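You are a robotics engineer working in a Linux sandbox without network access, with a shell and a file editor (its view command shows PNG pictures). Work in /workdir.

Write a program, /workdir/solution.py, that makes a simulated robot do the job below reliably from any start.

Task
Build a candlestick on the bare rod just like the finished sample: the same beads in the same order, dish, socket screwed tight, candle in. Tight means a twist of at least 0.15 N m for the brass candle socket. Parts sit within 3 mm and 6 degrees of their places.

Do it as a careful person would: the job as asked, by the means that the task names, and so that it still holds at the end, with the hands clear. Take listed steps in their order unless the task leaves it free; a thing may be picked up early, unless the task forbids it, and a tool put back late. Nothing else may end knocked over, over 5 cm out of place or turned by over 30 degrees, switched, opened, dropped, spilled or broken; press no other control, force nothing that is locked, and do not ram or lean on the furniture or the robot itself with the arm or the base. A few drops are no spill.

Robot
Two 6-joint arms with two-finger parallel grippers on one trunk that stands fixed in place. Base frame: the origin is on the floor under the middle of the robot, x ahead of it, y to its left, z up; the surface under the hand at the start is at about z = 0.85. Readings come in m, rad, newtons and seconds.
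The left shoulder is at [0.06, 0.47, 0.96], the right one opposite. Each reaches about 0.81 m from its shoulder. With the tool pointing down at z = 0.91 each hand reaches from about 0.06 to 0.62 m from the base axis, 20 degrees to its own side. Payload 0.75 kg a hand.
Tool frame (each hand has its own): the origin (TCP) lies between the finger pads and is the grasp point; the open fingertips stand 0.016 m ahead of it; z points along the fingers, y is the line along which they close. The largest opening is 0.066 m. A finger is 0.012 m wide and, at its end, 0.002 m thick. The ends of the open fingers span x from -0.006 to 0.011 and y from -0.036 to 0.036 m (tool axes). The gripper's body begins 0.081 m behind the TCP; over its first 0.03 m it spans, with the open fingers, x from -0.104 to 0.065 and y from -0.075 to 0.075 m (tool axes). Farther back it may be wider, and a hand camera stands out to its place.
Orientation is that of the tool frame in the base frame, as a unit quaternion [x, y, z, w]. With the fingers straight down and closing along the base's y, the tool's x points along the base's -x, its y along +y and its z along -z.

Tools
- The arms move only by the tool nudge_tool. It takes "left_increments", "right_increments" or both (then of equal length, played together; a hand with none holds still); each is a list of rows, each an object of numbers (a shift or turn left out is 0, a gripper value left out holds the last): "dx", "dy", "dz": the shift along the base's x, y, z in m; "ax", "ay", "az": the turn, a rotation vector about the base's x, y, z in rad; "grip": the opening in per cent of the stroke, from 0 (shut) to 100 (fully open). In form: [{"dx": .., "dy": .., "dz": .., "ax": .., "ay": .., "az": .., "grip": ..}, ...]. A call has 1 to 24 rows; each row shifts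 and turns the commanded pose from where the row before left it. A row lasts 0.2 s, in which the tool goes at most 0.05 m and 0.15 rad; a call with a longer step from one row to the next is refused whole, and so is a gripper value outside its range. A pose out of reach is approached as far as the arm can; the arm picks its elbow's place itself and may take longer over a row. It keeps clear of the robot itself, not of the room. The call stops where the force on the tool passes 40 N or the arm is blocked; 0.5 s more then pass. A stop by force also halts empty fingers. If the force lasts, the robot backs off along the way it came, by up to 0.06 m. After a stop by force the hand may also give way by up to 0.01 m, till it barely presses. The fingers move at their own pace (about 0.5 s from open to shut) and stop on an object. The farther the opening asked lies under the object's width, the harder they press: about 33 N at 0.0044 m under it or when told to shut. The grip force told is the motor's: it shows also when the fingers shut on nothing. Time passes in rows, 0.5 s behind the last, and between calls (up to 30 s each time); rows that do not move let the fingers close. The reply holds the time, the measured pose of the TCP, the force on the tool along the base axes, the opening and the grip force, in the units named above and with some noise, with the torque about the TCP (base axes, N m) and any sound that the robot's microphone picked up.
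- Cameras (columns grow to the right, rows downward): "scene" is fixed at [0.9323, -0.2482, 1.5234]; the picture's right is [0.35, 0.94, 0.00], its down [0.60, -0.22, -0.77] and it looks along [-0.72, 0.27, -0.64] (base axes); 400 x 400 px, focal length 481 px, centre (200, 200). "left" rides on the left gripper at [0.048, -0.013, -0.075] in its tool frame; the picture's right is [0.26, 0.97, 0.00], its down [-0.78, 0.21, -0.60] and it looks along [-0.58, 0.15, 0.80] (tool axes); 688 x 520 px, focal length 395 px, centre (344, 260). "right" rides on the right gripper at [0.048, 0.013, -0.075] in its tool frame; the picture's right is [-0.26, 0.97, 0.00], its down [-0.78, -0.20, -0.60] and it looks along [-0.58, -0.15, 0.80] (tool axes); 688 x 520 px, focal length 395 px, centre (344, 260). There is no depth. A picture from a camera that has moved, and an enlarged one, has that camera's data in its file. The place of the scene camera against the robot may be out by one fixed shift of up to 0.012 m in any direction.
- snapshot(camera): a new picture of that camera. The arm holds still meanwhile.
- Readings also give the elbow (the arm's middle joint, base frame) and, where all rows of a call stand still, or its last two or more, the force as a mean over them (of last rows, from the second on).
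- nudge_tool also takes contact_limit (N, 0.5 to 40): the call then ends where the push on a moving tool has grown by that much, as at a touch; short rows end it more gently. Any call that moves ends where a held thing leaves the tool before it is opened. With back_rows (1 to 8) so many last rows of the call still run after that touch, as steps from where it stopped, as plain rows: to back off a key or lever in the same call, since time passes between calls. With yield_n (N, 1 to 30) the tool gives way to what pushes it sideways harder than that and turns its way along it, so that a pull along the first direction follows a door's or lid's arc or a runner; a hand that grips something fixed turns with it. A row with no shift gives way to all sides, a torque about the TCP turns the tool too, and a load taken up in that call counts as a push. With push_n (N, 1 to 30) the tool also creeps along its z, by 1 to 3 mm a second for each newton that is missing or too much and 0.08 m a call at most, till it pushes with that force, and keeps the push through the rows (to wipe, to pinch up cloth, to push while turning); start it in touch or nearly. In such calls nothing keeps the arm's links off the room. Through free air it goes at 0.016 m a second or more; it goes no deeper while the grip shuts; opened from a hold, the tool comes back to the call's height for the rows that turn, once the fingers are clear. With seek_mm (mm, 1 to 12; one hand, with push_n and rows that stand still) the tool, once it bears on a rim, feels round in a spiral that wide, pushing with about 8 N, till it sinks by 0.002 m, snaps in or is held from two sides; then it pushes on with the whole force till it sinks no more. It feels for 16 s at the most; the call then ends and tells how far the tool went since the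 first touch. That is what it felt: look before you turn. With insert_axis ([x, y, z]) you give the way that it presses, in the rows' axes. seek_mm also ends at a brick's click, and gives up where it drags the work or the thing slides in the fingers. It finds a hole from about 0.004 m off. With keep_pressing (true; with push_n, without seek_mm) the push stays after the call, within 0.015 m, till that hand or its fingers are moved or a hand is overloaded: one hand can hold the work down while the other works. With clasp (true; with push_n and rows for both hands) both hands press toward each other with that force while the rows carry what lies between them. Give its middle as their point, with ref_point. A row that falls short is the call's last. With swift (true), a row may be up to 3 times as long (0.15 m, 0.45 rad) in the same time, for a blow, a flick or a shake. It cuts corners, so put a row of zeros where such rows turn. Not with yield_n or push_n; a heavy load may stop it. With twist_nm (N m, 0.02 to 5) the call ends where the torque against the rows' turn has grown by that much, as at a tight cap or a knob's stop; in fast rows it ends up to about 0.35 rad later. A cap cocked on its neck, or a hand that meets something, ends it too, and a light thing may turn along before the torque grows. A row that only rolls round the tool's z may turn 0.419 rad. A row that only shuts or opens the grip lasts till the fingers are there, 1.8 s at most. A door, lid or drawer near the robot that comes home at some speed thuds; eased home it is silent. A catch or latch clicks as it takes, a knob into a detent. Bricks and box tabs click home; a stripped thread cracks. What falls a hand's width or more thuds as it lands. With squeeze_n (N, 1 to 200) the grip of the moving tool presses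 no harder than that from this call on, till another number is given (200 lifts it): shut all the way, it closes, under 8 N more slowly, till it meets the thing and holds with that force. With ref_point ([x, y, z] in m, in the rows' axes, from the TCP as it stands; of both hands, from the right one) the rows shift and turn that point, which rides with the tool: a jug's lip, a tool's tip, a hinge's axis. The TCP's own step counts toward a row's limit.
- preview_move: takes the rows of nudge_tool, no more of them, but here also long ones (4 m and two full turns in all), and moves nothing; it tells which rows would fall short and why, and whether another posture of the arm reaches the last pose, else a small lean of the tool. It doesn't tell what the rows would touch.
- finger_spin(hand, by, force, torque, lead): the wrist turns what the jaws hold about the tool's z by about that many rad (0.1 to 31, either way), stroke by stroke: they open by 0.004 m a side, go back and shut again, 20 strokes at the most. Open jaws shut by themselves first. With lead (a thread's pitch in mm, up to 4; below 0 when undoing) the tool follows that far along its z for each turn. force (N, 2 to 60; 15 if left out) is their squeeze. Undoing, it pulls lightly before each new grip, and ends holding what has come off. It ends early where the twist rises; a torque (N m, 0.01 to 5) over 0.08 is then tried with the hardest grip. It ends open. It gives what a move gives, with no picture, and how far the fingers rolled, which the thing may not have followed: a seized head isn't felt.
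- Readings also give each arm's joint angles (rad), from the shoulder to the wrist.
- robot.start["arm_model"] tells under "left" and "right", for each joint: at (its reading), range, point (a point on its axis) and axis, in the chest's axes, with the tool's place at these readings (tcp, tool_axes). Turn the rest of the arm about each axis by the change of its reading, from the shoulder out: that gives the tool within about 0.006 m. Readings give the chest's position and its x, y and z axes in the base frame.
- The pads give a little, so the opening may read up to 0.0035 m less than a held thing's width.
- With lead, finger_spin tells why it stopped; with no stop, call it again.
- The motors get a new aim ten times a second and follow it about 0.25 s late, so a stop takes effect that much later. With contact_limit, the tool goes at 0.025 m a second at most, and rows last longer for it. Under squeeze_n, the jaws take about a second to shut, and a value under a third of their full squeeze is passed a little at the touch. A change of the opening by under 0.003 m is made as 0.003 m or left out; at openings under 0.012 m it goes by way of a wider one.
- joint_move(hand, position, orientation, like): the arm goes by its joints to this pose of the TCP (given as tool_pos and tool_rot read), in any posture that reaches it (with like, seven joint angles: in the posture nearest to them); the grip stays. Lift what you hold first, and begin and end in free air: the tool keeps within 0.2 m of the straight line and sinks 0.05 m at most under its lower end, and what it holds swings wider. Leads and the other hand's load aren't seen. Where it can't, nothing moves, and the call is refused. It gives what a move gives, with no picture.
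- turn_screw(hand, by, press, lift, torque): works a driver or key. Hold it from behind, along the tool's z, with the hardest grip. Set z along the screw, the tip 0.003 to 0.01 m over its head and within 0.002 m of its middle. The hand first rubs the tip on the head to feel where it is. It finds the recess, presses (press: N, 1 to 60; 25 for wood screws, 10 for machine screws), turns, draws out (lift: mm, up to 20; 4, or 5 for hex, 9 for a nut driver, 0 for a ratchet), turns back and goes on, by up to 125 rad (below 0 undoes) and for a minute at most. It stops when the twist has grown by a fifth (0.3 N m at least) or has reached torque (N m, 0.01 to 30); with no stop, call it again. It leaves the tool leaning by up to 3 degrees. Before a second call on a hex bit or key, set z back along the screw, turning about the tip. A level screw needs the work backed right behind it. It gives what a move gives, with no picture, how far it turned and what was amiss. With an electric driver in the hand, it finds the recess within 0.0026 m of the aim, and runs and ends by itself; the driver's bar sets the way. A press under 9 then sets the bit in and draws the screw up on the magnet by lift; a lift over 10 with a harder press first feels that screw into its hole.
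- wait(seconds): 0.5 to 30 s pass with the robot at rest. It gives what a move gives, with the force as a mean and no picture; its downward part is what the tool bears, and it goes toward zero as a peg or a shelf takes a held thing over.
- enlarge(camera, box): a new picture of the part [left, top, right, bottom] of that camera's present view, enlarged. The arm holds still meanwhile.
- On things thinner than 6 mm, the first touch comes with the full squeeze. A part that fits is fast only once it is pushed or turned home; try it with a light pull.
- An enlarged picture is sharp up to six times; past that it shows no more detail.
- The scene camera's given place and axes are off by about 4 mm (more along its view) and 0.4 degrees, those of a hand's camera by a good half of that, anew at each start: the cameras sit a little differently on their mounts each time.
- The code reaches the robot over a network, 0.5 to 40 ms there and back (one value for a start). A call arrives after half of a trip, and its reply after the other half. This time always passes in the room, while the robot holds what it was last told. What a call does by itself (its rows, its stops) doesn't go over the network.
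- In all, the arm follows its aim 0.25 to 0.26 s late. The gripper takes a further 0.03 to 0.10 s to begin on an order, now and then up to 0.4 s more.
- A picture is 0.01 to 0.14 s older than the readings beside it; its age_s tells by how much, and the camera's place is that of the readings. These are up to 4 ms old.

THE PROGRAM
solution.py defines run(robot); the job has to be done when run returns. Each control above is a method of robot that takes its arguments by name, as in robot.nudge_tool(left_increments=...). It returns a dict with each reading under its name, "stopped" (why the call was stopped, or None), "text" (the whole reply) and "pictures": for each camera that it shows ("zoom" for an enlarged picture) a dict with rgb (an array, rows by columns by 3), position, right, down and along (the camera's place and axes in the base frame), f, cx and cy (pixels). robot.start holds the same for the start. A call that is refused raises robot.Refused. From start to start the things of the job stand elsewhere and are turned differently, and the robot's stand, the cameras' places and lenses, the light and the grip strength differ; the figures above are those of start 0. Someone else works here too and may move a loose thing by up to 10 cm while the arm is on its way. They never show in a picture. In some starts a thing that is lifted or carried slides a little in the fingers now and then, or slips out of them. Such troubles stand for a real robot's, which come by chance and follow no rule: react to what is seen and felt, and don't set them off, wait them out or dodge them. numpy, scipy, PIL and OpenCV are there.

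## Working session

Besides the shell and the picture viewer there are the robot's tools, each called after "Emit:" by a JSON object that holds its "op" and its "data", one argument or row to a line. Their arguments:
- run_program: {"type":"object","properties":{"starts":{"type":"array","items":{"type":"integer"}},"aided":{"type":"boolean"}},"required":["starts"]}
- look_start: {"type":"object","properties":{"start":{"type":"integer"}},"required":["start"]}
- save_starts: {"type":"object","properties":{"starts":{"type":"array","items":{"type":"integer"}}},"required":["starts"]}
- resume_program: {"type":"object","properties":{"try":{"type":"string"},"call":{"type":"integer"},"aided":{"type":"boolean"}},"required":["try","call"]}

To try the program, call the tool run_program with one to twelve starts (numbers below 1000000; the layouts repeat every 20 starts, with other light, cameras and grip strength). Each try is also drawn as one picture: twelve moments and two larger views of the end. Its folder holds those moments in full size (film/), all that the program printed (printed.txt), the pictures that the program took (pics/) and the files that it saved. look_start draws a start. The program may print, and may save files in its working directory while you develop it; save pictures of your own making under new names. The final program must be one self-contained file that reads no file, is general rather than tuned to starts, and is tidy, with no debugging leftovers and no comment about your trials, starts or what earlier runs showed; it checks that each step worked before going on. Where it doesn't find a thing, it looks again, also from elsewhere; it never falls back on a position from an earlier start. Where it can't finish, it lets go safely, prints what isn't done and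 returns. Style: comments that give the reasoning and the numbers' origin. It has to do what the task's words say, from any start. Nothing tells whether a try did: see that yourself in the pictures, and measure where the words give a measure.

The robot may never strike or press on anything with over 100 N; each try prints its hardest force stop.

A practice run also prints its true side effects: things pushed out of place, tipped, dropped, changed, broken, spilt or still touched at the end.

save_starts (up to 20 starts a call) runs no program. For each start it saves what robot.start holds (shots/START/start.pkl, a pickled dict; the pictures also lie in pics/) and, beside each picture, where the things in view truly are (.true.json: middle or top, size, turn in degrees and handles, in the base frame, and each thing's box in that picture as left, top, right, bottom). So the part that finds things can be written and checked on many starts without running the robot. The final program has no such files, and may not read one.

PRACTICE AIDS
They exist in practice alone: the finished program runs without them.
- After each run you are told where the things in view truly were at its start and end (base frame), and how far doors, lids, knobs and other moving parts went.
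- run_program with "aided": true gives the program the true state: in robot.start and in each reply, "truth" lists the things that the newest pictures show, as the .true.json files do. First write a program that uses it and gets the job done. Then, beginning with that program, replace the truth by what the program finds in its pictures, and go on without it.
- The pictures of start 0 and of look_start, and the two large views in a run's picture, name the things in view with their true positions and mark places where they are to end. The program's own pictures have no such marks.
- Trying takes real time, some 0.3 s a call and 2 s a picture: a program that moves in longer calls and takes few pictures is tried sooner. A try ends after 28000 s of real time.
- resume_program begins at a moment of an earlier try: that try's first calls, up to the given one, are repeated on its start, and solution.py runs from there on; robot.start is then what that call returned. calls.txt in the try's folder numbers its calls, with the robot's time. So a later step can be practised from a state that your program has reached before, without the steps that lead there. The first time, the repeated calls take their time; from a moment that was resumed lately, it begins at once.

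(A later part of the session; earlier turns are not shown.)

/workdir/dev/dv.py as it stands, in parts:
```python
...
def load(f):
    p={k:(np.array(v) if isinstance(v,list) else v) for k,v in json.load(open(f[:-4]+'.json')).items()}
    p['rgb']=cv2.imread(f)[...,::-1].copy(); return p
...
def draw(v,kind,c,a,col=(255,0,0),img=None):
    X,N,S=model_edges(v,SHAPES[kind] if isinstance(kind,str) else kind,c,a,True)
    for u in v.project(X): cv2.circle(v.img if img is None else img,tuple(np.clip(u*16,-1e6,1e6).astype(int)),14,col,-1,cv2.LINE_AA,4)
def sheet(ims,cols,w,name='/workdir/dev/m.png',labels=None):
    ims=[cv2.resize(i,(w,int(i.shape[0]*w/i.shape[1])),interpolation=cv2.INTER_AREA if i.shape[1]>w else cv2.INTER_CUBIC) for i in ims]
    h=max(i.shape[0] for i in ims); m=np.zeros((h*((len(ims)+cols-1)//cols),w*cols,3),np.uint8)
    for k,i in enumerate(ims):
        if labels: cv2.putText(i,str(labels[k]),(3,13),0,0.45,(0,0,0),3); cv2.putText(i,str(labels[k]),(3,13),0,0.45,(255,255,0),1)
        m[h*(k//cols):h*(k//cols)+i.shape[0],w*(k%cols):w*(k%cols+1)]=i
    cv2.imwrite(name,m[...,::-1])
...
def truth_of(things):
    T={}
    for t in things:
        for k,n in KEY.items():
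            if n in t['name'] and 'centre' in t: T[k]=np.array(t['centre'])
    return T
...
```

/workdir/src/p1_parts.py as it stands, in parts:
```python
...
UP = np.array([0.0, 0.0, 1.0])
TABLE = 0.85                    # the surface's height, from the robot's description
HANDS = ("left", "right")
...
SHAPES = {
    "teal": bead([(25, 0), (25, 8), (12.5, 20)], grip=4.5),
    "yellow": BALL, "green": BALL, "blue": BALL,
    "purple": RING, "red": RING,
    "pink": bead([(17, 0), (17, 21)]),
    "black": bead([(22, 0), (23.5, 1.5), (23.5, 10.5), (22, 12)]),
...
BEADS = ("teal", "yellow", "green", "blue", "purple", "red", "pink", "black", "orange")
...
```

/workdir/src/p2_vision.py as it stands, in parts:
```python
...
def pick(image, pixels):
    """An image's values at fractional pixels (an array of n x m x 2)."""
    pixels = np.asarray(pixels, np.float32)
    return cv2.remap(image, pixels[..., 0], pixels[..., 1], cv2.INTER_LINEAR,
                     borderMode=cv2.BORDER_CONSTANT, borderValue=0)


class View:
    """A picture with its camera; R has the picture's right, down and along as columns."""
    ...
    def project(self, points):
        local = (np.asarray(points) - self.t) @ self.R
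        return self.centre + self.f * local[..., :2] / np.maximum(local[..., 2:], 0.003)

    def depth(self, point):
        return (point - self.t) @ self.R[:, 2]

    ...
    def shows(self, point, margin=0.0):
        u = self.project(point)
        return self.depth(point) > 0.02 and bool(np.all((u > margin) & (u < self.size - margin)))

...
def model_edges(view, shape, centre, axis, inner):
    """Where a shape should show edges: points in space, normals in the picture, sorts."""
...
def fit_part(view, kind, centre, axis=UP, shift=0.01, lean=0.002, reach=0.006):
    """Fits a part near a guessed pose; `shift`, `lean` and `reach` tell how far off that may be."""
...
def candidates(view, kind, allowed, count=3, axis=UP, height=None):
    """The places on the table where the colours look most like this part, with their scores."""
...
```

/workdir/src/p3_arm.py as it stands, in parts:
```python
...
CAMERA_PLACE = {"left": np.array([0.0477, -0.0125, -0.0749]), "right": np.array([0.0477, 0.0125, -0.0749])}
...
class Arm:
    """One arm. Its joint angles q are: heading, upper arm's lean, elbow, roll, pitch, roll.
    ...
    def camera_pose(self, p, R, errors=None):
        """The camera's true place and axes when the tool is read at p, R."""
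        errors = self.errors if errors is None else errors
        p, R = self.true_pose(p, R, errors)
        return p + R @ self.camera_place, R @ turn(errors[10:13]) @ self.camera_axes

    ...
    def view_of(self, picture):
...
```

View /workdir/runs/008_start10/film.png

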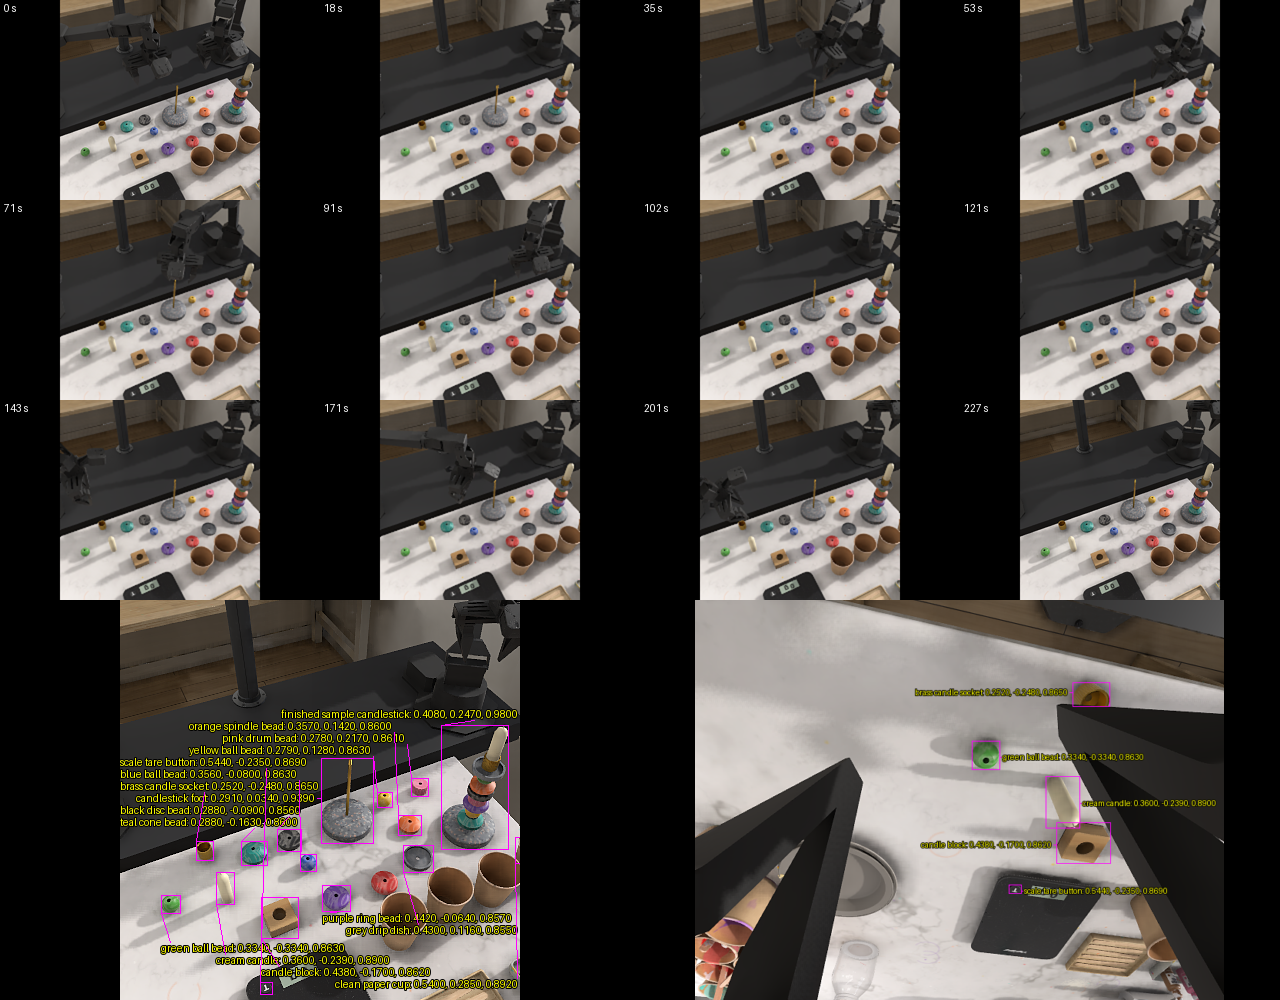

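```bash
cd /workdir; cat runs/008_start10/printed.txt | head -40; python3 - <<'E'
import pickle,numpy as np
L=pickle.load(open('runs/008_start10/log.pkl','rb'))
last=None
for e in L['log']:
    for t in e.get('truth') or []:
        if 'candlestick foot' in t['name'] and 'centre' in t:
            c=tuple(np.round(t['centre'],3))
            if c!=last: print(e['n'],e['call'],e.get('clock'),c,t); last=c
E
```

```text
left 2 None [0.3 1.6 5.7] [-14.5  -1.1   5.6] -> 6 [-0.6  0.2 -0.6] [  1.6   7.8 -17.2] band [ 1.4 13.8  5.7  2.3  3.   1.2]
right 2 None [ 0.9 -2.   7.1] [17.6  3.6 -1.3] -> 6 [ 0.2  0.1 -2.2] [-3.5  7.4  2.6] band [ 1.8 13.6  6.3  3.   4.8  2.9]
left 2 None [ 1.6  0.1 -7.8] [10.9  2.9  7.8] -> 6 [1.3 0.8 0.3] [ 2.3  7.9 -5.6] band [ 0.8 13.8  4.2  1.6  3.   1.2]
left 2 None [-0.7 -2.6 -2.2] [ 0.6 22.5  6.6] -> 6 [1.5 0.8 1.7] [-3.8  2.7 -1.9] band [ 0.8 13.8  2.4  1.2  1.6  1.6]
left 2 None [-1.2  2.3 13.2] [  7.2 -31.5  -3.9] -> 6 [ 0.1 -0.5  0.5] [-0.3 -2.1 -4.4] band [ 1.4 15.3  2.4  1.3  1.6  1.2]
left 2 None [-1.2  0.6  0.5] [ 0.5  9.8 -5.8] -> 6 [-0.6 -0.2 -0.1] [-3.2  0.   6.1] band [ 2.1 16.4  2.4  2.2  1.6  1.2]
left 2 None [ 1.1 -1.8 -0.8] [ 5.6 -3.8 -7.7] -> 6 [ 0.5  0.  -3.4] [-1.5  6.   6.4] band [ 2.  16.4  4.   1.9  2.9  1.2]
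left 2 None [-1.   0.3  3.3] [ 7.  -2.  -0.7] -> 6 [ 0.  -0.1  0.2] [-2.2 -0.9  3. ] band [ 2.3 16.   4.1  1.2  1.6  1.2]
left 2 None [ 1.  -1.2 -3.7] [ 9.3 -9.6 -2.7] -> 4 [0.3 0.1 0.2] [0.1 6.3 5.5] band [ 2.2 19.   3.1  1.2  1.6  1.2]
left 5 None [ 0.4  0.8 -4.5] [-6.  31.7  2.7] -> 6 [ 0.4  0.8 -0.6] [1.5 1.9 0.1] band [ 1.9 17.8  2.7  1.2  1.7  1.2]
left 3 None [ 2.1 -1.1  8. ] [ 28.4 -14.   -5.4] -> 6 [-0.1  0.4  0.1] [-8.2 -0.9  2.8] band [ 1.9 18.9  2.4  1.2  1.7  1.9]
left 2 None [0.8 1.4 6.5] [-13.1   0.5  -4.5] -> 6 [-0.3  0.3 -0.7] [1.5 0.1 6.9] band [ 1.7 15.   2.4  1.2  2.9  1.2]
left 2 None [-0.7  3.3 -6.2] [10.   8.6 -2.4] -> 6 [ 0.4 -0.4 -0.1] [-2.2 -4.1  9.3] band [ 1.7 17.7  2.4  1.2  2.2  1.2]
left 2 None [0.6 0.9 9.3] [-14.8  -5.1  -4.2] -> 6 [ 0.4 -0.7  0.9] [-4.7 -5.2  4. ] band [ 0.8 15.1  3.   1.2  2.1  1.2]
left 2 None [ 2.4 -1.7  1.8] [ 22.   -2.4 -12.8] -> 5 [ 0.4 -0.4  0.2] [ -0.4  -2.  -10.9] band [ 1.1 12.6  5.2  1.2  2.6  1.3]
right 2 None [-2.8 -1.4 -1.5] [-0.2  3.   1.1] -> 6 [-0.3 -0.6 -0.6] [-10.5   2.4  -4.4] band [ 0.8 13.6  6.   1.2  5.4  1.2]
right 2 None [1.8 2.3 2. ] [16.   6.7 -0. ] -> 6 [-0.1 -0.3  1.2] [ 3.9 -0.4 -2.7] band [ 1.5 13.4  5.9  1.2  3.8  2.6]
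right 2 None [ 0.4  0.5 -5.9] [-2.8  0.1  4.5] -> 6 [0.7 0.6 1.2] [ 4.  -7.2  3. ] band [ 1.1 17.6  5.9  1.2  3.8  2.6]
right 2 None [1.6 2.5 1. ] [-19.4 -21.2  -1.6] -> 3 [ 0.2  0.1 -0.3] [ 2.4 -1.3  0.3] band [ 1.8 17.6  4.9  3.5  3.8  1.2]
right 2 None [-2.4 -0.8 -0.9] [ 1.3  4.4 -2.2] -> 3 [-0.3  0.1 -0.3] [0.7 4.2 1.5] band [ 1.8 18.3  3.3  3.5  1.6  1.2]
right 2 None [ 0.1 -1.1  4.5] [11.3 -6.1 -6.5] -> 6 [-0.7 -2.1 -0.7] [-3.9  9.2  4.3] band [ 1.8 19.8  3.   3.5  1.6  1.2]
right 2 None [ 1.6  1.6 -1. ] [ 4.9 23.3  3.4] -> 2 [-0.2  0.5  0.3] [-0.2 -7.7  0.1] band [ 1.8 20.4  5.3  4.4  2.2  1.7]
right 2 None [-3.6 -1.3 10.1] [ -1.7 -25.1  -0.8] -> 6 [ 0.6  0.4 -1.7] [8.  3.4 3.2] band [ 2.  14.3  5.3  2.7  2.2  2.3]
right 2 None [ 0.4 -0.5 -1.5] [-0.5  4.4 -1.5] -> 6 [-1.9 -0.7  6.3] [ 12.5 -15.7   1.3] band [2.  8.9 5.  2.7 1.6 2. ]
right 2 None [-1.5 -0.9  2.8] [10.5  9.8 -3.1] -> 3 [-0.2 -0.6  0.3] [-4.5 -1.  -3.8] band [ 1.1 12.   5.   1.7  1.6  1.2]
right 2 None [ 2.   2.  -2.1] [ 2.8 -0.6  9.4] -> 3 [-0.  -0.5 -0.1] [-2.9 -6.6  3.3] band [ 1.1 14.7  6.   1.7  1.6  1.2]
right 2 None [-1.9 -2.7 -1.7] [ -9.9 -11.   -6.9] -> 6 [-0.1 -0.4  0.6] [11.2  2.  -5.4] band [ 1.4 14.7  5.1  1.2  1.6  1.2]
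right 2 None [-0.5  1.6  9.2] [ 13.8 -17.6   0.7] -> 3 [-0.2 -0.1  0.2] [2.  0.4 0.7] band [ 1.1 12.   6.9  1.2  2.8  1.2]
1 nudge_tool 3.0 (np.float64(0.321), np.float64(0.027), np.float64(0.939)) {'name': 'candlestick foot', 'centre': [0.321, 0.027, 0.939], 'size': [0.104, 0.104, 0.178], 'yaw': -89.0, 'tilt': 0, 'foot_top_z': [0.85, 1.028]}
32 nudge_tool 22.1 (np.float64(0.291), np.float64(0.034), np.float64(0.939)) {'name': 'candlestick foot', 'centre': [0.291, 0.034, 0.939], 'size': [0.104, 0.104, 0.178], 'yaw': -90.0, 'tilt': 0, 'foot_top_z': [0.85, 1.028]}
```

```bash
cd /workdir; python3 - <<'E'
import pickle,numpy as np
np.set_printoptions(precision=3,suppress=True)
L=pickle.load(open('runs/008_start10/log.pkl','rb'))
for e in L['log'][24:40]:
    f=[t['centre'] for t in e.get('truth') or [] if 'candlestick foot' in t['name']]
    print(e['n'],e['call'],e.get('clock'),e.get('left_tool_pos'),e.get('left_ft_force'),len(e['args'].get('left_increments',[])),f)
E
```

```text
25 enlarge None None None 0 [[0.321, 0.027, 0.939]]
26 enlarge None None None 0 [[0.321, 0.027, 0.939]]
27 enlarge None None None 0 [[0.321, 0.027, 0.939]]
28 enlarge None None None 0 [[0.321, 0.027, 0.939]]
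29 enlarge None None None 0 [[0.321, 0.027, 0.939]]
30 enlarge None None None 0 [[0.321, 0.027, 0.939]]
31 enlarge None None None 0 [[0.321, 0.027, 0.939]]
32 nudge_tool 22.1 [0.3014, 0.0641, 1.0495] [-3.5, 7.4, -3.8] 15 [[0.291, 0.034, 0.939]]
33 nudge_tool 23.0 [0.2995, 0.0629, 1.0566] [-1.5, 2.3, -4.3] 2 [[0.291, 0.034, 0.939]]
34 nudge_tool 23.8 [0.299, 0.0633, 1.0554] [2.8, -4.2, 0.9] 1 [[0.291, 0.034, 0.939]]
35 nudge_tool 24.5 [0.2986, 0.0633, 1.0566] [1.9, -4.6, 0.6] 1 [[0.291, 0.034, 0.939]]
36 nudge_tool 25.2 [0.2988, 0.0633, 1.0569] [1.3, -2.8, -0.9] 1 [[0.291, 0.034, 0.939]]
37 nudge_tool 26.0 [0.3014, 0.0647, 1.0573] [-0.7, -0.3, -2.8] 1 [[0.291, 0.034, 0.939]]
38 nudge_tool 26.7 [0.3011, 0.0648, 1.0576] [1.1, -1.6, -0.8] 1 [[0.291, 0.034, 0.939]]
39 wait 27.8 [0.3007, 0.0646, 1.0579] [2.7, -3.3, -0.8] 0 [[0.291, 0.034, 0.939]]
40 snapshot None None None 0 [[0.291, 0.034, 0.939]]
```

```bash
cd /workdir; cat > dev/c1.py <<'E'
exec(open('/workdir/dev/dv.py').read())
import time
class FR:
    def __init__(s,start): s.start=start
def loadrun(d):
    L=pickle.load(open(d+'/log.pkl','rb'))
    files=sorted(f for f in glob.glob(d+'/pics/*.png') if not os.path.basename(f).startswith('000'))
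    ents=[e for e in L['log'] if e.get('pics')]
    assert len(files)==len(ents),(len(files),len(ents))
    for f,e in zip(files,ents): e['file']=f
    return L,ents
if __name__=='__main__':
  out={}
  for s in (3,5,10,17):
    L,ents=loadrun(f'/workdir/runs/008_start{s}')
    rb=FR(L['start']); arms={h:Arm(rb,h) for h in HANDS}
    T=truth_of(L['start']['truth']); obs=[]; ims=[]
    t0=time.time()
    for e in ents:
        T.update(truth_of(e.get('truth') or []))
        if e['call']!='snapshot': continue
        h=e['args']['camera']; a=arms[h]; p=load(e['file']); v=a.view_of(p); v.img=p['rgb'].copy()
        for k in BEADS:
            if k not in T: continue
            if not v.shows(T[k],-60): continue
            c=candidates(v,k,lambda x:np.linalg.norm(x[:,:2]-T[k][:2],axis=1)<0.06,1)
            if not c or c[0][1]<0.3: continue
            f=fit_part(v,k,c[0][0],shift=0.02,lean=0.04,reach=0.008)
            ok=f.support>0.6 and f.seen>0.55
            draw(v,k,f.centre,f.axis,(0,255,0) if ok else (255,0,0))
            if ok: obs.append(dict(h=h,n=e['n'],k=k,read=v.read,cam=(f.centre-v.t)@v.R,axis=f.axis@v.R,I=f.information,R=v.R,T=T[k].copy(),sup=f.support,seen=f.seen,score=c[0][1]))
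        ims.append(v.img)
    print(s,len(obs),time.time()-t0)
    sheet(ims,4,480,f'/workdir/dev/m{s}.png')
    out[s]=obs
  pickle.dump(out,open('/workdir/dev/obs008.pkl','wb'))
E
python3 dev/c1.py
```

```text
3 120 4.262192964553833
5 136 5.263241767883301
10 112 4.113253593444824
17 115 4.144103288650513
```

View /workdir/dev/m3.png

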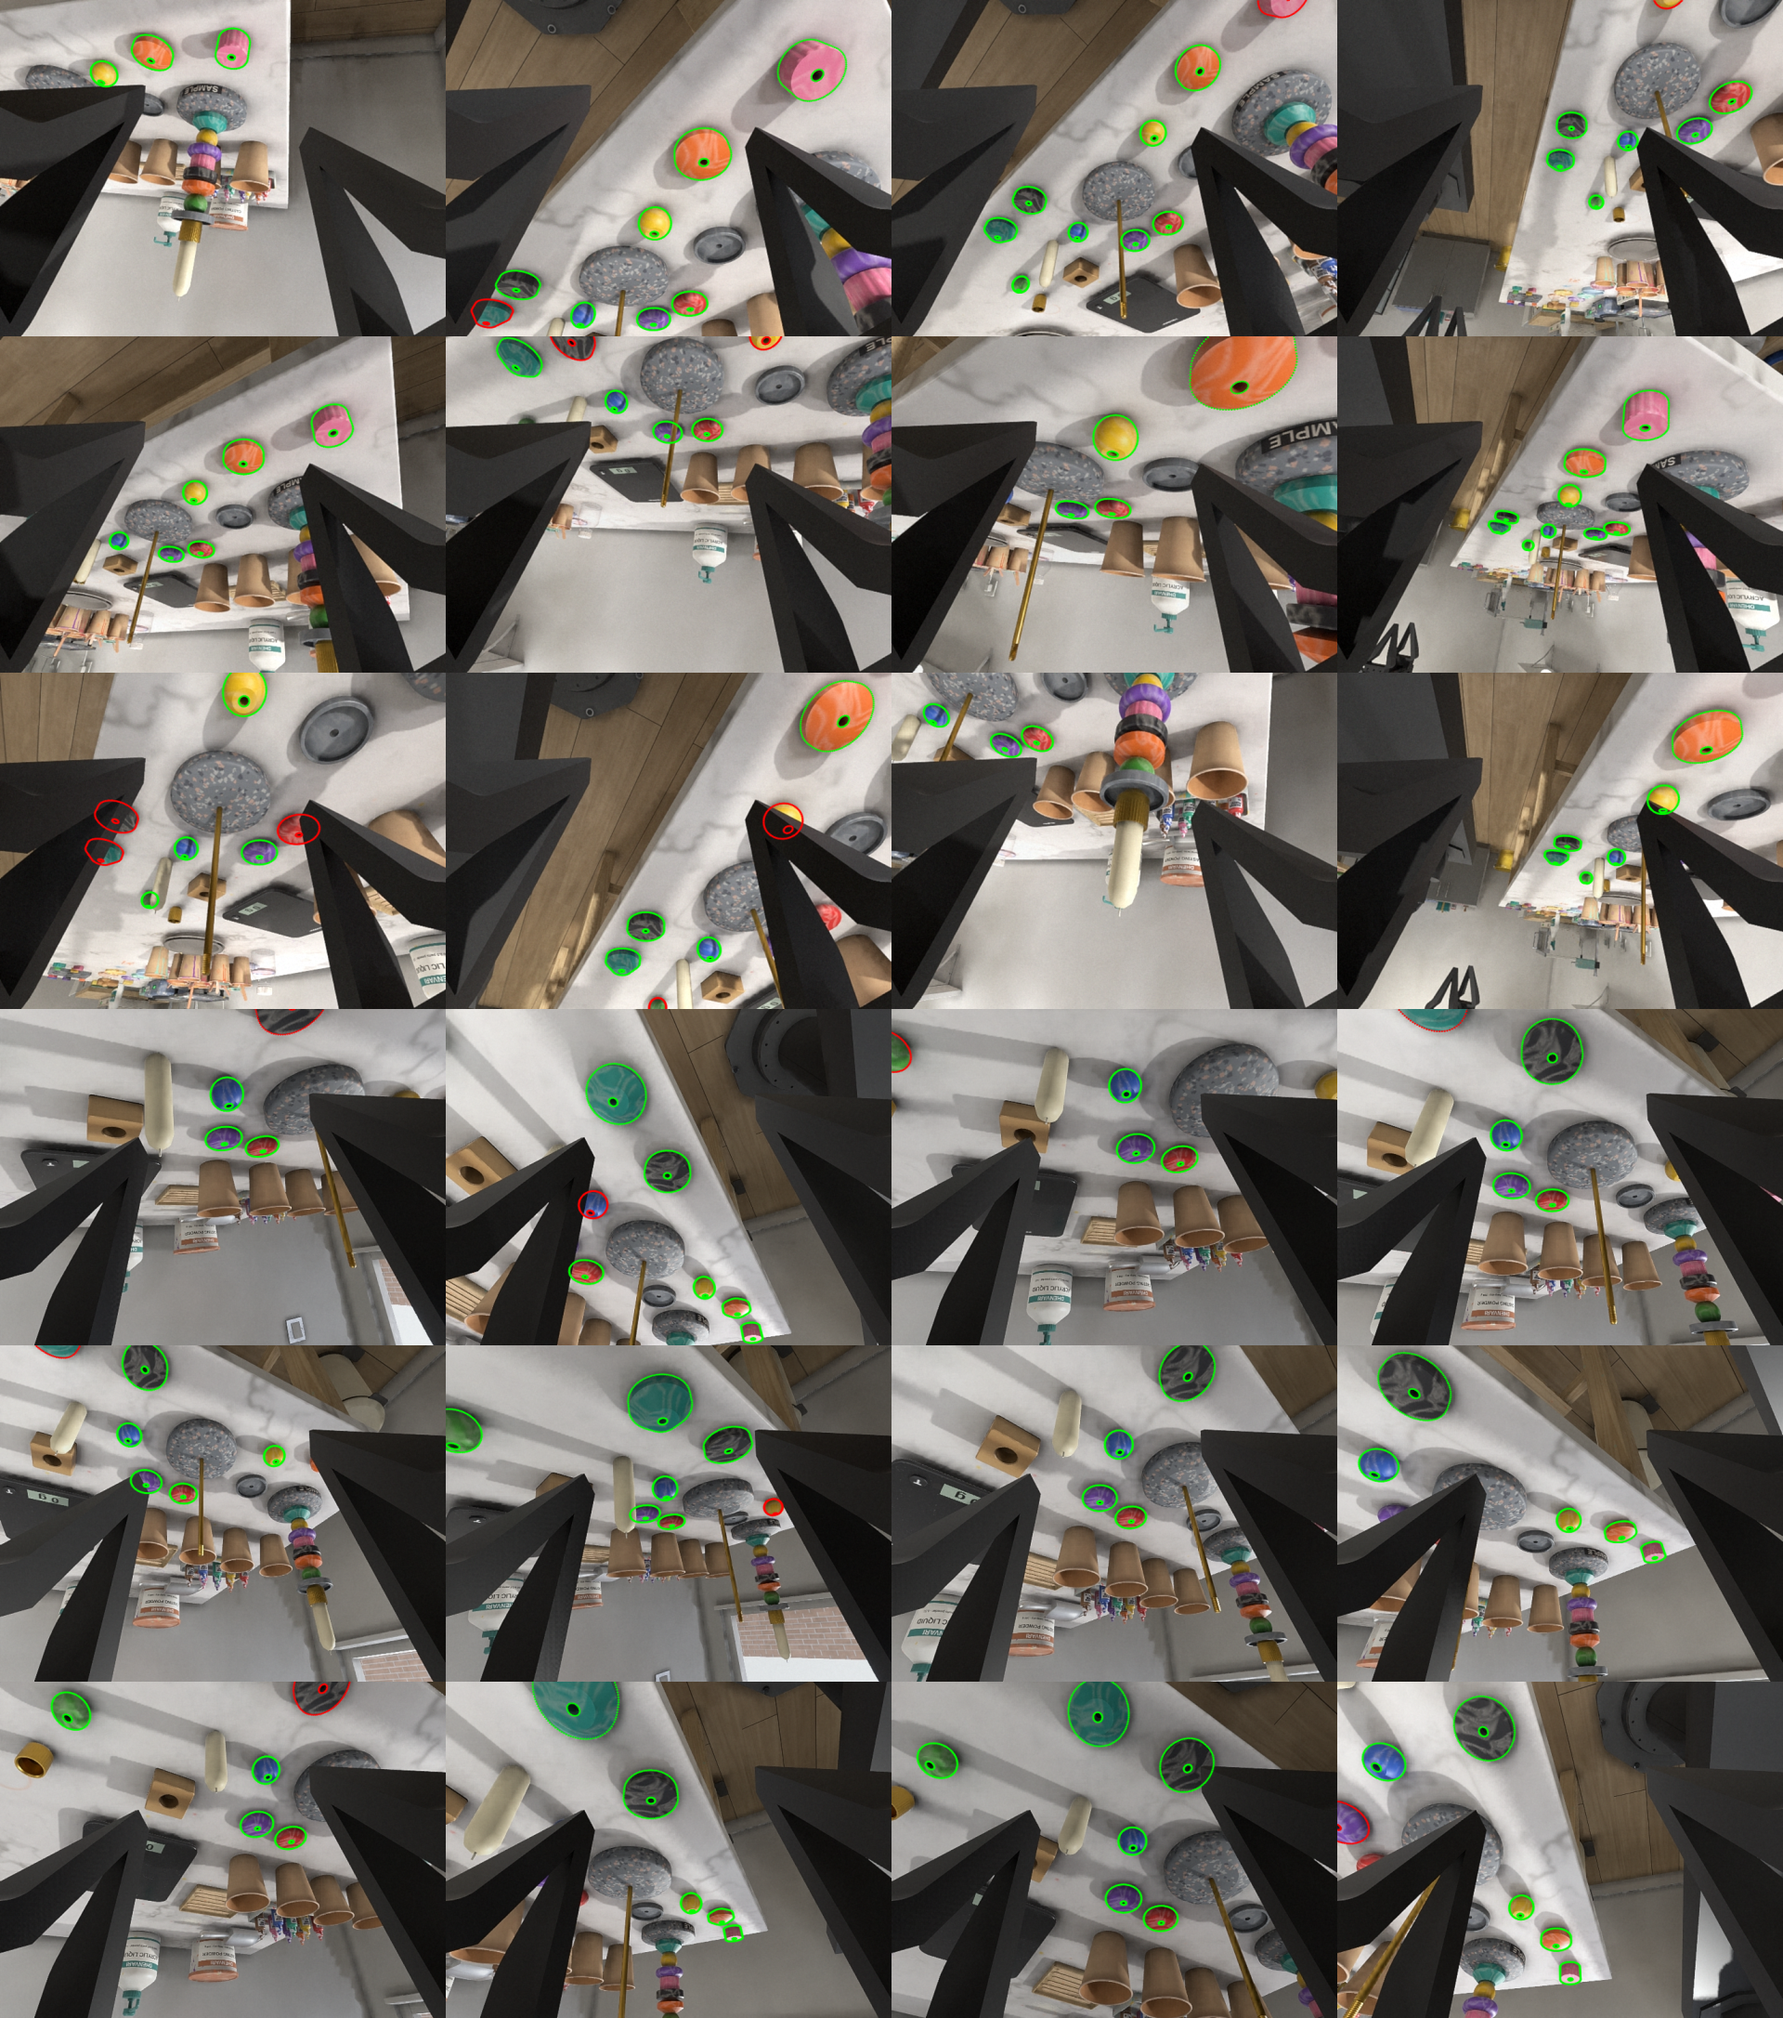

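```bash
cd /workdir; cat > dev/c2.py <<'E'
exec(open('/workdir/dev/c1.py').read().split("if __name__")[0])
np.set_printoptions(precision=1,suppress=True,linewidth=220)
O=pickle.load(open('/workdir/dev/obs008.pkl','rb'))
for s,obs in O.items():
    L=pickle.load(open(f'/workdir/runs/008_start{s}/log.pkl','rb')); rb=FR(L['start']); arms={h:Arm(rb,h) for h in HANDS}
    ks=sorted({o['k'] for o in obs}); T0={o['k']:o['T'] for o in obs}
    def res(x,mask,detail=False):
        r=[];D=[]
        for i,h in enumerate(HANDS):
            a=arms[h]; e=x[19*i:19*i+19]*mask; oo=[o for o in obs if o['h']==h]
            P=np.array([o['read'][0] for o in oo]); R=np.array([o['read'][1] for o in oo])
            a.camera_place=CAMERA_PLACE[h]+e[16:19]
            t,C=a.camera_pose(P,R,e[:16])
            X=np.array([np.r_[T0[o['k']][:2]+x[38+2*ks.index(o['k']):][:2],TABLE+SHAPES[o['k']].height/2] for o in oo])
            loc=np.einsum('ni,nij->nj',X-t,C); m=np.array([o['cam'] for o in oo])
            d=(loc[:,:2]/loc[:,2:]-m[:,:2]/m[:,2:])*395
            r+=[d.ravel()/0.7]; D.append((d,np.linalg.norm(m,axis=1)/np.linalg.norm(loc,axis=1)-1,oo))
            r.append(x[19*i:19*i+19]/np.r_[[.05]*6,[.01,.02,.05,.05],[.01]*3,[.005]*3,[.003]*3]*0.5)
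        r.append(x[38:]/0.0004)
        return D if detail else np.concatenate(r)
    for name,mask in (('full',np.ones(19)),('nocomp',np.r_[[1]*6,[0]*4,[1]*9]),('noshift',np.r_[[1]*13,0,0,0,1,1,1])):
        x=least_squares(res,np.zeros(38+2*len(ks)),args=(mask,),loss='soft_l1',x_scale=1e-3).x
        D=res(x,mask,True)
        for i,h in enumerate(HANDS):
            e=x[19*i:19*i+19]*1e3
            print(s,name,h,'rms %.2f med %.2f'%(np.sqrt(np.mean(D[i][0]**2)),np.median(abs(D[i][0]))),'off',e[:6],'comp',e[6:10],'cam',e[10:13],'sh',e[13:16],'pl',e[16:])
        if name=='full':
            dd={k:[] for k in ks}
            for d,dep,oo in D:
                for z,o in zip(dep,oo): dd[o['k']].append(z)
            print('   depth %:',{k:'%.1f±%.1f'%(100*np.median(v),148*np.median(abs(v-np.median(v)))) for k,v in dd.items()})
E
python3 dev/c2.py
```

```text
3 full left rms 0.29 med 0.18 off [-7.   1.2  1.5 17.4 -2.1 -7.5] comp [ 0.3 -0.3  0.1  0.4] cam [1.8 2.2 0.5] sh [ 0.7 -1.6  0.6] pl [-1.6 -1.1 -2.8]
3 full right rms 0.27 med 0.14 off [ 13.2  -5.3  11.5 -43.7  -3.8  11.8] comp [ 0.4 -3.4 -1.2  9.1] cam [3.2 0.2 0.5] sh [-0.4  2.3 -1.5] pl [-2.2 -0.5  2.1]
   depth %: {'black': '0.7±0.3', 'blue': '1.3±0.5', 'green': '2.3±0.6', 'orange': '0.8±0.9', 'pink': '3.4±0.7', 'purple': '1.7±0.3', 'red': '2.1±0.2', 'teal': '1.4±0.9', 'yellow': '1.3±0.6'}
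3 nocomp left rms 0.29 med 0.17 off [-6.7  6.3 -2.4 17.5 -1.5 -7.4] comp [ 0.  0.  0. -0.] cam [2.  1.5 0.5] sh [ 0.2 -1.2  1.2] pl [-1.5 -1.1 -2.8]
3 nocomp right rms 0.30 med 0.16 off [ 13.9   0.4  -3.5 -43.5  -0.1  12.5] comp [-0. -0.  0. -0.] cam [ 4.2 -2.4  0.5] sh [-0.1  2.1 -1.4] pl [-1.8 -0.5  1.5]
3 noshift left rms 0.32 med 0.20 off [-7.6  5.4 -1.6 17.6 -1.4 -8.4] comp [-0.  -0.5  0.7  0.7] cam [1.4 2.4 0.6] sh [-0. -0.  0.] pl [-2.  -1.3 -3.1]
3 noshift right rms 0.35 med 0.18 off [ 16.8   1.4   0.6 -43.8  -3.6  14.7] comp [-0.3 -1.1 -0.4  9. ] cam [ 4.3 -1.1  0.3] sh [-0.  0. -0.] pl [-2.2 -0.   3. ]
5 full left rms 0.22 med 0.15 off [ 2.4 -5.8 13.6 -2.7  8.2 18.8] comp [-0.  -1.   2.  -0.7] cam [-2.7  2.2  1.8] sh [ 4.9 -0.7 -0.7] pl [-0.2 -2.  -3.2]
5 full right rms 0.59 med 0.18 off [  1.   -6.   -7.7 -12.7  14.4 -26.3] comp [-0.1  1.5 -2.  -1.7] cam [-1.9  4.3 -0.5] sh [ 0.2  0.8 -2.9] pl [-2.  -1.5 -0.3]
   depth %: {'black': '1.4±0.7', 'blue': '1.4±0.6', 'green': '3.4±1.5', 'orange': '0.8±0.2', 'pink': '3.1±0.8', 'purple': '1.5±0.7', 'red': '1.7±0.9', 'teal': '1.8±1.4', 'yellow': '1.5±0.8'}
5 nocomp left rms 0.24 med 0.15 off [ 2.1 -5.8 10.  -2.   7.2 18.3] comp [ 0.  0.  0. -0.] cam [-2.3  2.6  1.7] sh [ 4.8 -0.7 -0.4] pl [-0.2 -1.9 -3.1]
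5 nocomp right rms 0.60 med 0.19 off [  1.3  -8.2  -1.  -12.9  14.5 -26.2] comp [ 0. -0.  0. -0.] cam [-2.   4.1 -0.5] sh [ 0.4  1.  -3.3] pl [-2.1 -1.6 -0.3]
5 noshift left rms 0.33 med 0.20 off [ 7.6  6.7  9.1 -1.6  7.6 21.8] comp [-0.6 -2.   2.3  1.9] cam [-0.9  1.8  1.5] sh [-0.  0. -0.] pl [-0.9 -1.  -4.1]
5 noshift right rms 0.60 med 0.18 off [  1.9  -1.1  -9.6 -12.7  12.5 -26.4] comp [-0.3  1.9  3.   3.1] cam [-1.9  2.8 -0.5] sh [ 0. -0. -0.] pl [-1.9 -1.5  1. ]
10 full left rms 0.21 med 0.14 off [  0.5   0.    9.7   1.8  14.  -32.6] comp [-0.  -1.4  1.8  2.9] cam [-0.7  0.2 -1.3] sh [ 4.9 -0.2  0.8] pl [ 2.3 -0.4  1. ]
10 full right rms 1.12 med 0.12 off [  4.6  -4.1   3.1  -6.4  25.3 -51.7] comp [ 0.1  0.4 -2.4 -0.4] cam [-4.1 -6.2 -2.2] sh [ 6.  -0.2 -0.8] pl [-1.5  0.4  4. ]
   depth %: {'black': '0.6±0.2', 'blue': '1.6±0.6', 'green': '4.6±0.4', 'orange': '0.7±0.6', 'pink': '2.6±0.7', 'purple': '1.5±0.5', 'red': '1.9±0.9', 'teal': '1.3±0.8', 'yellow': '1.0±0.3'}
10 nocomp left rms 0.22 med 0.16 off [  0.1  -0.2   4.7   2.1  14.1 -32.9] comp [ 0. -0. -0. -0.] cam [-0.7  0.  -1.3] sh [ 5.1 -0.3  0.8] pl [ 2.5 -0.4  0.9]
10 nocomp right rms 1.12 med 0.14 off [  4.3  -1.9   3.7  -6.3  25.7 -52. ] comp [-0. -0.  0. -0.] cam [-4.  -7.  -2.2] sh [ 5.8 -0.3 -0.3] pl [-1.5  0.3  4.2]
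10 noshift left rms 0.39 med 0.22 off [  6.6   9.1  20.8   3.   12.2 -27.9] comp [-0.6 -6.3 -6.1  8. ] cam [ 1.1  4.3 -1.5] sh [-0.  0.  0.] pl [ 1.   0.5 -0.3]
10 noshift right rms 1.15 med 0.27 off [ -3.9  15.3 -10.1  -8.   28.5 -57.4] comp [-0.8  0.  -1.4  0.4] cam [-7.2 -8.7 -1.8] sh [ 0.  0. -0.] pl [-0.9 -0.6  2.9]
17 full left rms 0.22 med 0.13 off [ -3.1   5.  -18.8  13.1  26.  -30.1] comp [-0.2  2.2 -4.2 -3. ] cam [-0.2 -5.8 -2.1] sh [ 2.1  0.1 -1.7] pl [ 0.4  1.7 -0.9]
17 full right rms 0.47 med 0.19 off [-31.5  -9.1   5.8  87.4   1.2  43.7] comp [ 0.2 -1.4  1.1  8.7] cam [-0.8  6.1  1.9] sh [-1.5 -4.   0.2] pl [ 1.7 -0.1 -0.1]
   depth %: {'black': '0.7±0.4', 'blue': '1.3±0.2', 'green': '2.1±0.7', 'orange': '0.1±0.7', 'purple': '1.4±0.5', 'red': '1.9±0.4', 'teal': '0.7±1.1', 'yellow': '0.3±1.2'}
17 nocomp left rms 0.25 med 0.17 off [ -3.8   2.1  -9.3  12.2  26.1 -30.8] comp [-0. -0. -0. -0.] cam [-0.6 -5.6 -2. ] sh [ 2.8  0.1 -2. ] pl [ 0.2  1.6 -0.7]
17 nocomp right rms 0.51 med 0.21 off [-31.1  -6.1  -1.9  87.4   5.6  44.1] comp [-0.  0.  0.  0.] cam [-0.4  4.2  1.9] sh [-1.1 -3.7 -0.9] pl [ 2.2  0.1 -1.3]
17 noshift left rms 0.28 med 0.16 off [  0.4  13.4 -27.3  14.   25.9 -27. ] comp [-0.3  3.4 -3.  -3.6] cam [ 1.3 -6.9 -2.1] sh [0. 0. 0.] pl [ 0.2  2.  -1. ]
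17 noshift right rms 0.60 med 0.31 off [-31.3 -31.1  21.5  85.7  -3.2  45.3] comp [ 1.6 -1.   7.7 10.3] cam [-1.   6.   2.1] sh [-0.  0.  0.] pl [ 1.3 -0.5  0.4]
```

```bash
cd /workdir; cat > dev/c3.py <<'E'
exec(open('/workdir/dev/c1.py').read().split("if __name__")[0])
O=pickle.load(open('/workdir/dev/obs008.pkl','rb'))
CAL={}
for s,obs in O.items():
    L=pickle.load(open(f'/workdir/runs/008_start{s}/log.pkl','rb')); rb=FR(L['start']); arms={h:Arm(rb,h) for h in HANDS}
    ks=sorted({o['k'] for o in obs}); T0={o['k']:o['T'] for o in obs}
    def res(x):
        r=[]
        for i,h in enumerate(HANDS):
            a=arms[h]; e=x[19*i:19*i+19]; oo=[o for o in obs if o['h']==h]
            P=np.array([o['read'][0] for o in oo]); R=np.array([o['read'][1] for o in oo])
            a.camera_place=CAMERA_PLACE[h]+e[16:19]
            t,C=a.camera_pose(P,R,e[:16])
            X=np.array([np.r_[T0[o['k']][:2]+x[38+2*ks.index(o['k']):][:2],TABLE+SHAPES[o['k']].height/2] for o in oo])
            loc=np.einsum('ni,nij->nj',X-t,C); m=np.array([o['cam'] for o in oo])
            d=(loc[:,:2]/loc[:,2:]-m[:,:2]/m[:,2:])*395
            r+=[d.ravel()/0.3]
            r.append(e/np.r_[[.03,.01,.015,.04,.02,.04],[.0005,.002,.004,.006],[.004]*3,[.003]*3,[.002]*3])
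        r.append(x[38:]/0.0004)
        return np.concatenate(r)
    x=least_squares(res,np.zeros(38+2*len(ks)),loss='soft_l1',x_scale=1e-3).x
    x=least_squares(res,x,loss='cauchy',f_scale=1.5,x_scale=1e-3).x
    CAL[s]=dict(left=x[:19],right=x[19:38],T={k:np.r_[T0[k][:2]+x[38+2*i:][:2],TABLE+SHAPES[k].height/2] for i,k in enumerate(ks)})
    for h in HANDS: print(s,h,CAL[s][h]*1e3)
pickle.dump(CAL,open('/workdir/dev/cal008.pkl','wb'))
# fingertips
ims=[]
for s in CAL:
    L,ents=loadrun(f'/workdir/runs/008_start{s}'); rb=FR(L['start'])
    for h in HANDS:
        a=Arm(rb,h); a.errors=CAL[s][h][:16]; a.camera_place=CAMERA_PLACE[h]+CAL[s][h][16:]
        fs=[e['file'] for e in ents if e['call']=='snapshot' and e['args']['camera']==h]
        p=load(fs[0]); p['rgb']=np.percentile([load(f)['rgb'] for f in fs],85,axis=0).astype(np.uint8)
        v=a.view_of(p)
        for side in(-1,1):
            c=v.project(a.p+a.R@[0.004,side*0.034,0.016]).round().astype(int)
            im=cv2.resize(np.clip(p['rgb'][c[1]-30:c[1]+50,c[0]-40:c[0]+40]*1.5,0,255).astype(np.uint8),None,fx=4,fy=4,interpolation=cv2.INTER_CUBIC)
            for x in(-0.0022,0.0095):
                for y in(0.033,0.035):
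                    u=(v.project(a.p+a.R@[x,side*y,0.016])-[c[0]-40,c[1]-30]+0.5)*4
                    cv2.circle(im,tuple(u.astype(int)),2,(255,0,0),-1)
            ims.append(im)
sheet(ims,4,320)
E
python3 dev/c3.py
```

```text
3 left [-7.2  1.8  1.8 17.5 -2.4 -7.3  0.2 -0.4  0.3  0.6  1.8  1.8  0.2  0.6 -1.3  0.7 -1.6 -1.2 -2.6]
3 right [ 13.   -2.6   5.9 -43.9  -3.   12.3   0.3  -2.4  -2.1   7.2   3.1  -0.    0.1  -0.7   2.   -1.6  -2.2  -0.5   1.6]
5 left [ 2.9 -5.  12.4 -2.6  8.  20.3 -0.1 -0.7  2.  -1.3 -2.4  1.9  0.5  4.6 -0.7 -0.4 -0.2 -1.9 -3.1]
5 right [  1.3  -4.2  -4.6 -12.9  14.1 -26.4  -0.3   0.6  -0.7   0.   -1.9   3.8  -0.1   0.2   0.6  -2.3  -2.   -1.5  -0. ]
10 left [  0.8   0.9   7.9   1.8  14.6 -33.6  -0.1  -1.3   0.9   2.4  -0.7   0.2  -0.3   4.7  -0.3   0.5   2.3  -0.3   0.9]
10 right [  4.6  -5.3   4.   -6.5  24.9 -53.3   0.2   0.5  -1.9  -0.4  -3.8  -5.7  -0.5   6.1   0.1  -0.7  -1.7   0.5   3.9]
17 left [ -3.    5.1 -16.6  13.   25.5 -31.9  -0.2   1.6  -2.7  -1.1  -0.3  -5.9  -0.5   1.9   0.2  -1.4   0.4   1.8  -0.6]
17 right [-31.2  -6.7   2.4  87.8   3.2  44.9  -0.   -1.1   0.4   6.8  -0.8   5.    0.4  -1.3  -4.2  -0.2   2.1  -0.1  -0.4]
```

View /workdir/dev/m.png

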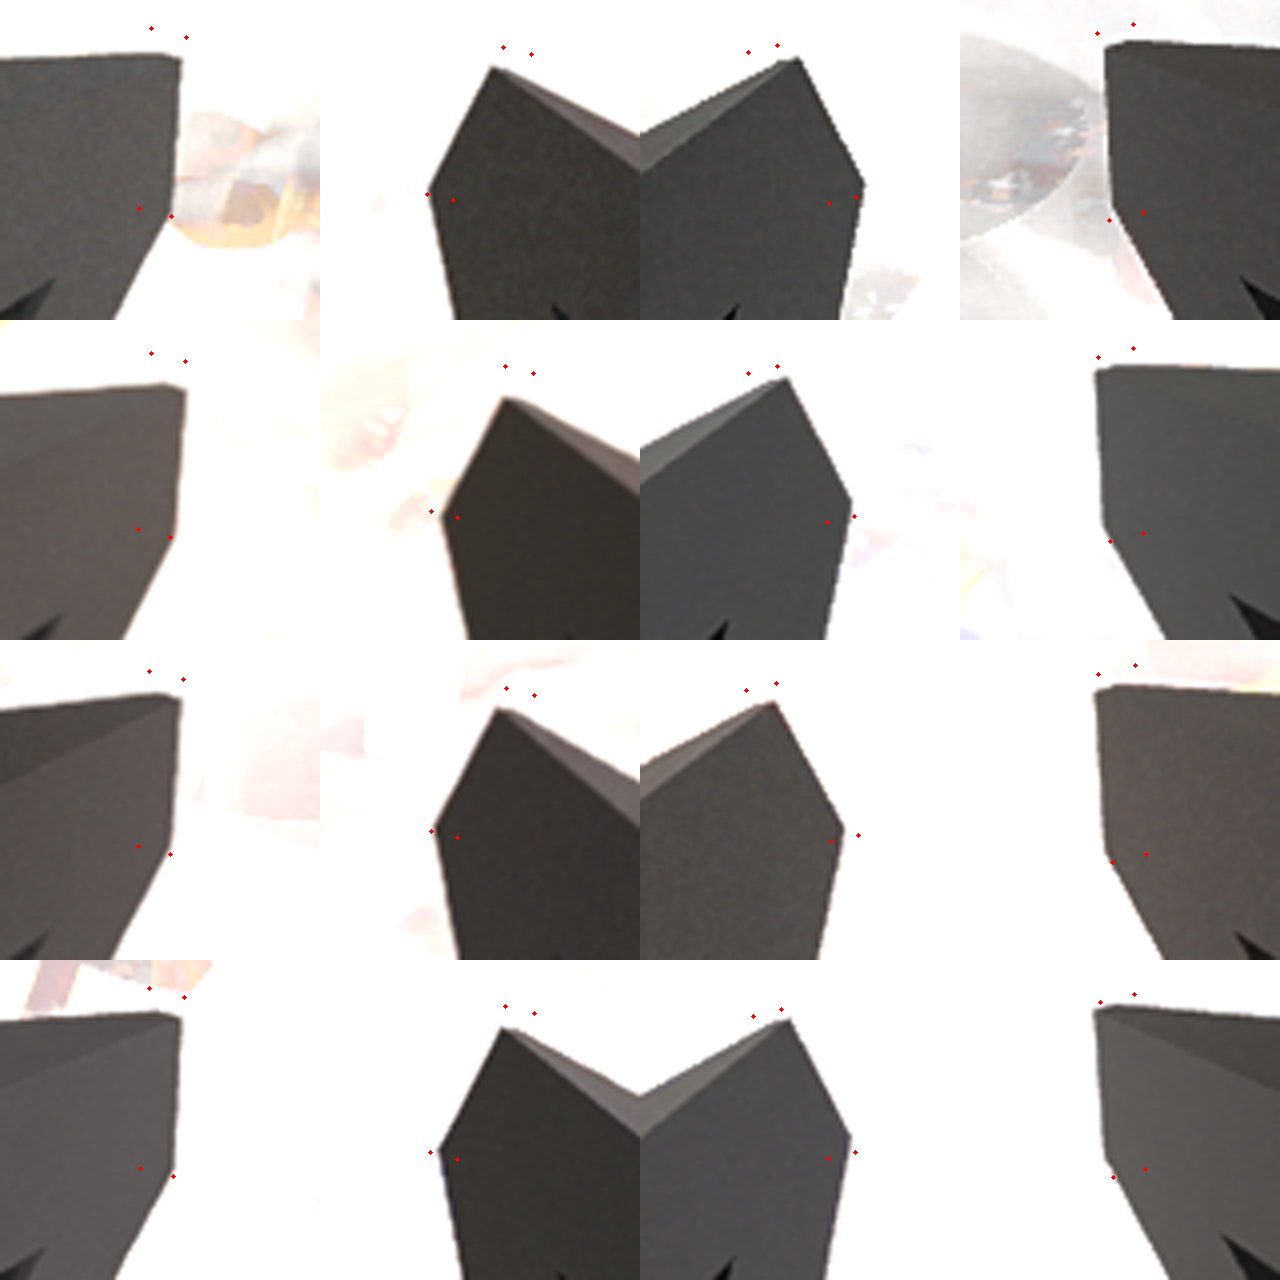

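```bash
cd /workdir; cat > dev/c4.py <<'E'
exec(open('/workdir/dev/c1.py').read().split("if __name__")[0])
CAL=pickle.load(open('/workdir/dev/cal008.pkl','rb'))
# crops of the non-bead parts with the present models drawn, largest views first
items={k:[] for k in('socket','candle','dish','foot','pink','rod')}
for s in CAL:
    L,ents=loadrun(f'/workdir/runs/008_start{s}'); rb=FR(L['start']); T=truth_of(L['start']['truth'])
    arms={}
    for h in HANDS:
        a=arms[h]=Arm(rb,h); a.errors=CAL[s][h][:16]; a.camera_place=CAMERA_PLACE[h]+CAL[s][h][16:]
    for e in ents:
        T.update(truth_of(e.get('truth') or []))
        if e['call']!='snapshot': continue
        a=arms[e['args']['camera']]; p=load(e['file']); v=a.view_of(p)
        for k in items:
            c=T['foot' if k=='rod' else k].copy(); c[2]=TABLE+SHAPES[k].height/2+(0.022 if k=='rod' else 0)
            if k=='rod': c[2]=1.02
            if v.shows(c,30) and pick(v.free,v.project(c)[None,None])[0,0]>0.9: items[k].append((np.linalg.norm(c-v.t),s,e['file'],a.name,c,v.t,v.R))
ims=[];lab=[]
for k,it in items.items():
    it.sort(key=lambda x:x[0])
    for d,s,f,h,c,t,R in it[:5]:
        p=load(f); v=View(p,np.ones(3)*255,t,R); r=int(v.f/v.depth(c)*{'foot':.07,'candle':.05,'rod':.02}.get(k,.036)); u=v.project(c).round().astype(int)
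        big=cv2.copyMakeBorder(p['rgb'],300,300,300,300,0)[u[1]-r+300:u[1]+r+300,u[0]-r+300:u[0]+r+300]; z=360/(2*r)
        im=cv2.resize(big,(360,360),interpolation=cv2.INTER_CUBIC)
        if k=='rod': c=np.r_[c[:2],0.95]
        X,N,S=model_edges(v,SHAPES[k],c,UP,True)
        for w in (v.project(X)-u+r+0.5)*z: cv2.circle(im,tuple(w.astype(int)),1,(255,0,0),-1)
        ims.append(im); lab.append(f'{k} s{s} d{d:.2f}')
sheet(ims,5,360,labels=lab)
E
python3 dev/c4.py
```

```text
Traceback (most recent call last):
  File "/workdir/dev/c4.py", line 22, in <module>
    p=load(f); v=View(p,np.ones(3)*255,t,R); r=int(v.f/v.depth(c)*{'foot':.07,'candle':.05,'rod':.02}.get(k,.036)); u=v.project(c).round().astype(int)
                 ~~~~^^^^^^^^^^^^^^^^^^^^^^
  File "/workdir/src/p2_vision.py", line 33, in __init__
    self.hsv = cv2.cvtColor(self.rgb, cv2.COLOR_RGB2HSV)
               ~~~~~~~~~~~~^^^^^^^^^^^^^^^^^^^^^^^^^^^^^
cv2.error: OpenCV(4.12.0) /io/opencv/modules/imgproc/src/color.simd_helpers.hpp:94: error: (-2:Unspecified error) in function 'cv::impl::{anonymous}::CvtHelper<VScn, VDcn, VDepth, sizePolicy>::CvtHelper(cv::InputArray, cv::OutputArray, int) [with VScn = cv::impl::{anonymous}::Set<3, 4>; VDcn = cv::impl::{anonymous}::Set<3>; VDepth = cv::impl::{anonymous}::Set<0, 5>; cv::impl::{anonymous}::SizePolicy sizePolicy = cv::impl::<unnamed>::NONE; cv::InputArray = const cv::_InputArray&; cv::OutputArray = const cv::_OutputArray&]'
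> Unsupported depth of input image:
>     'VDepth::contains(depth)'
> where
>     'depth' is 6 (CV_64F)
```

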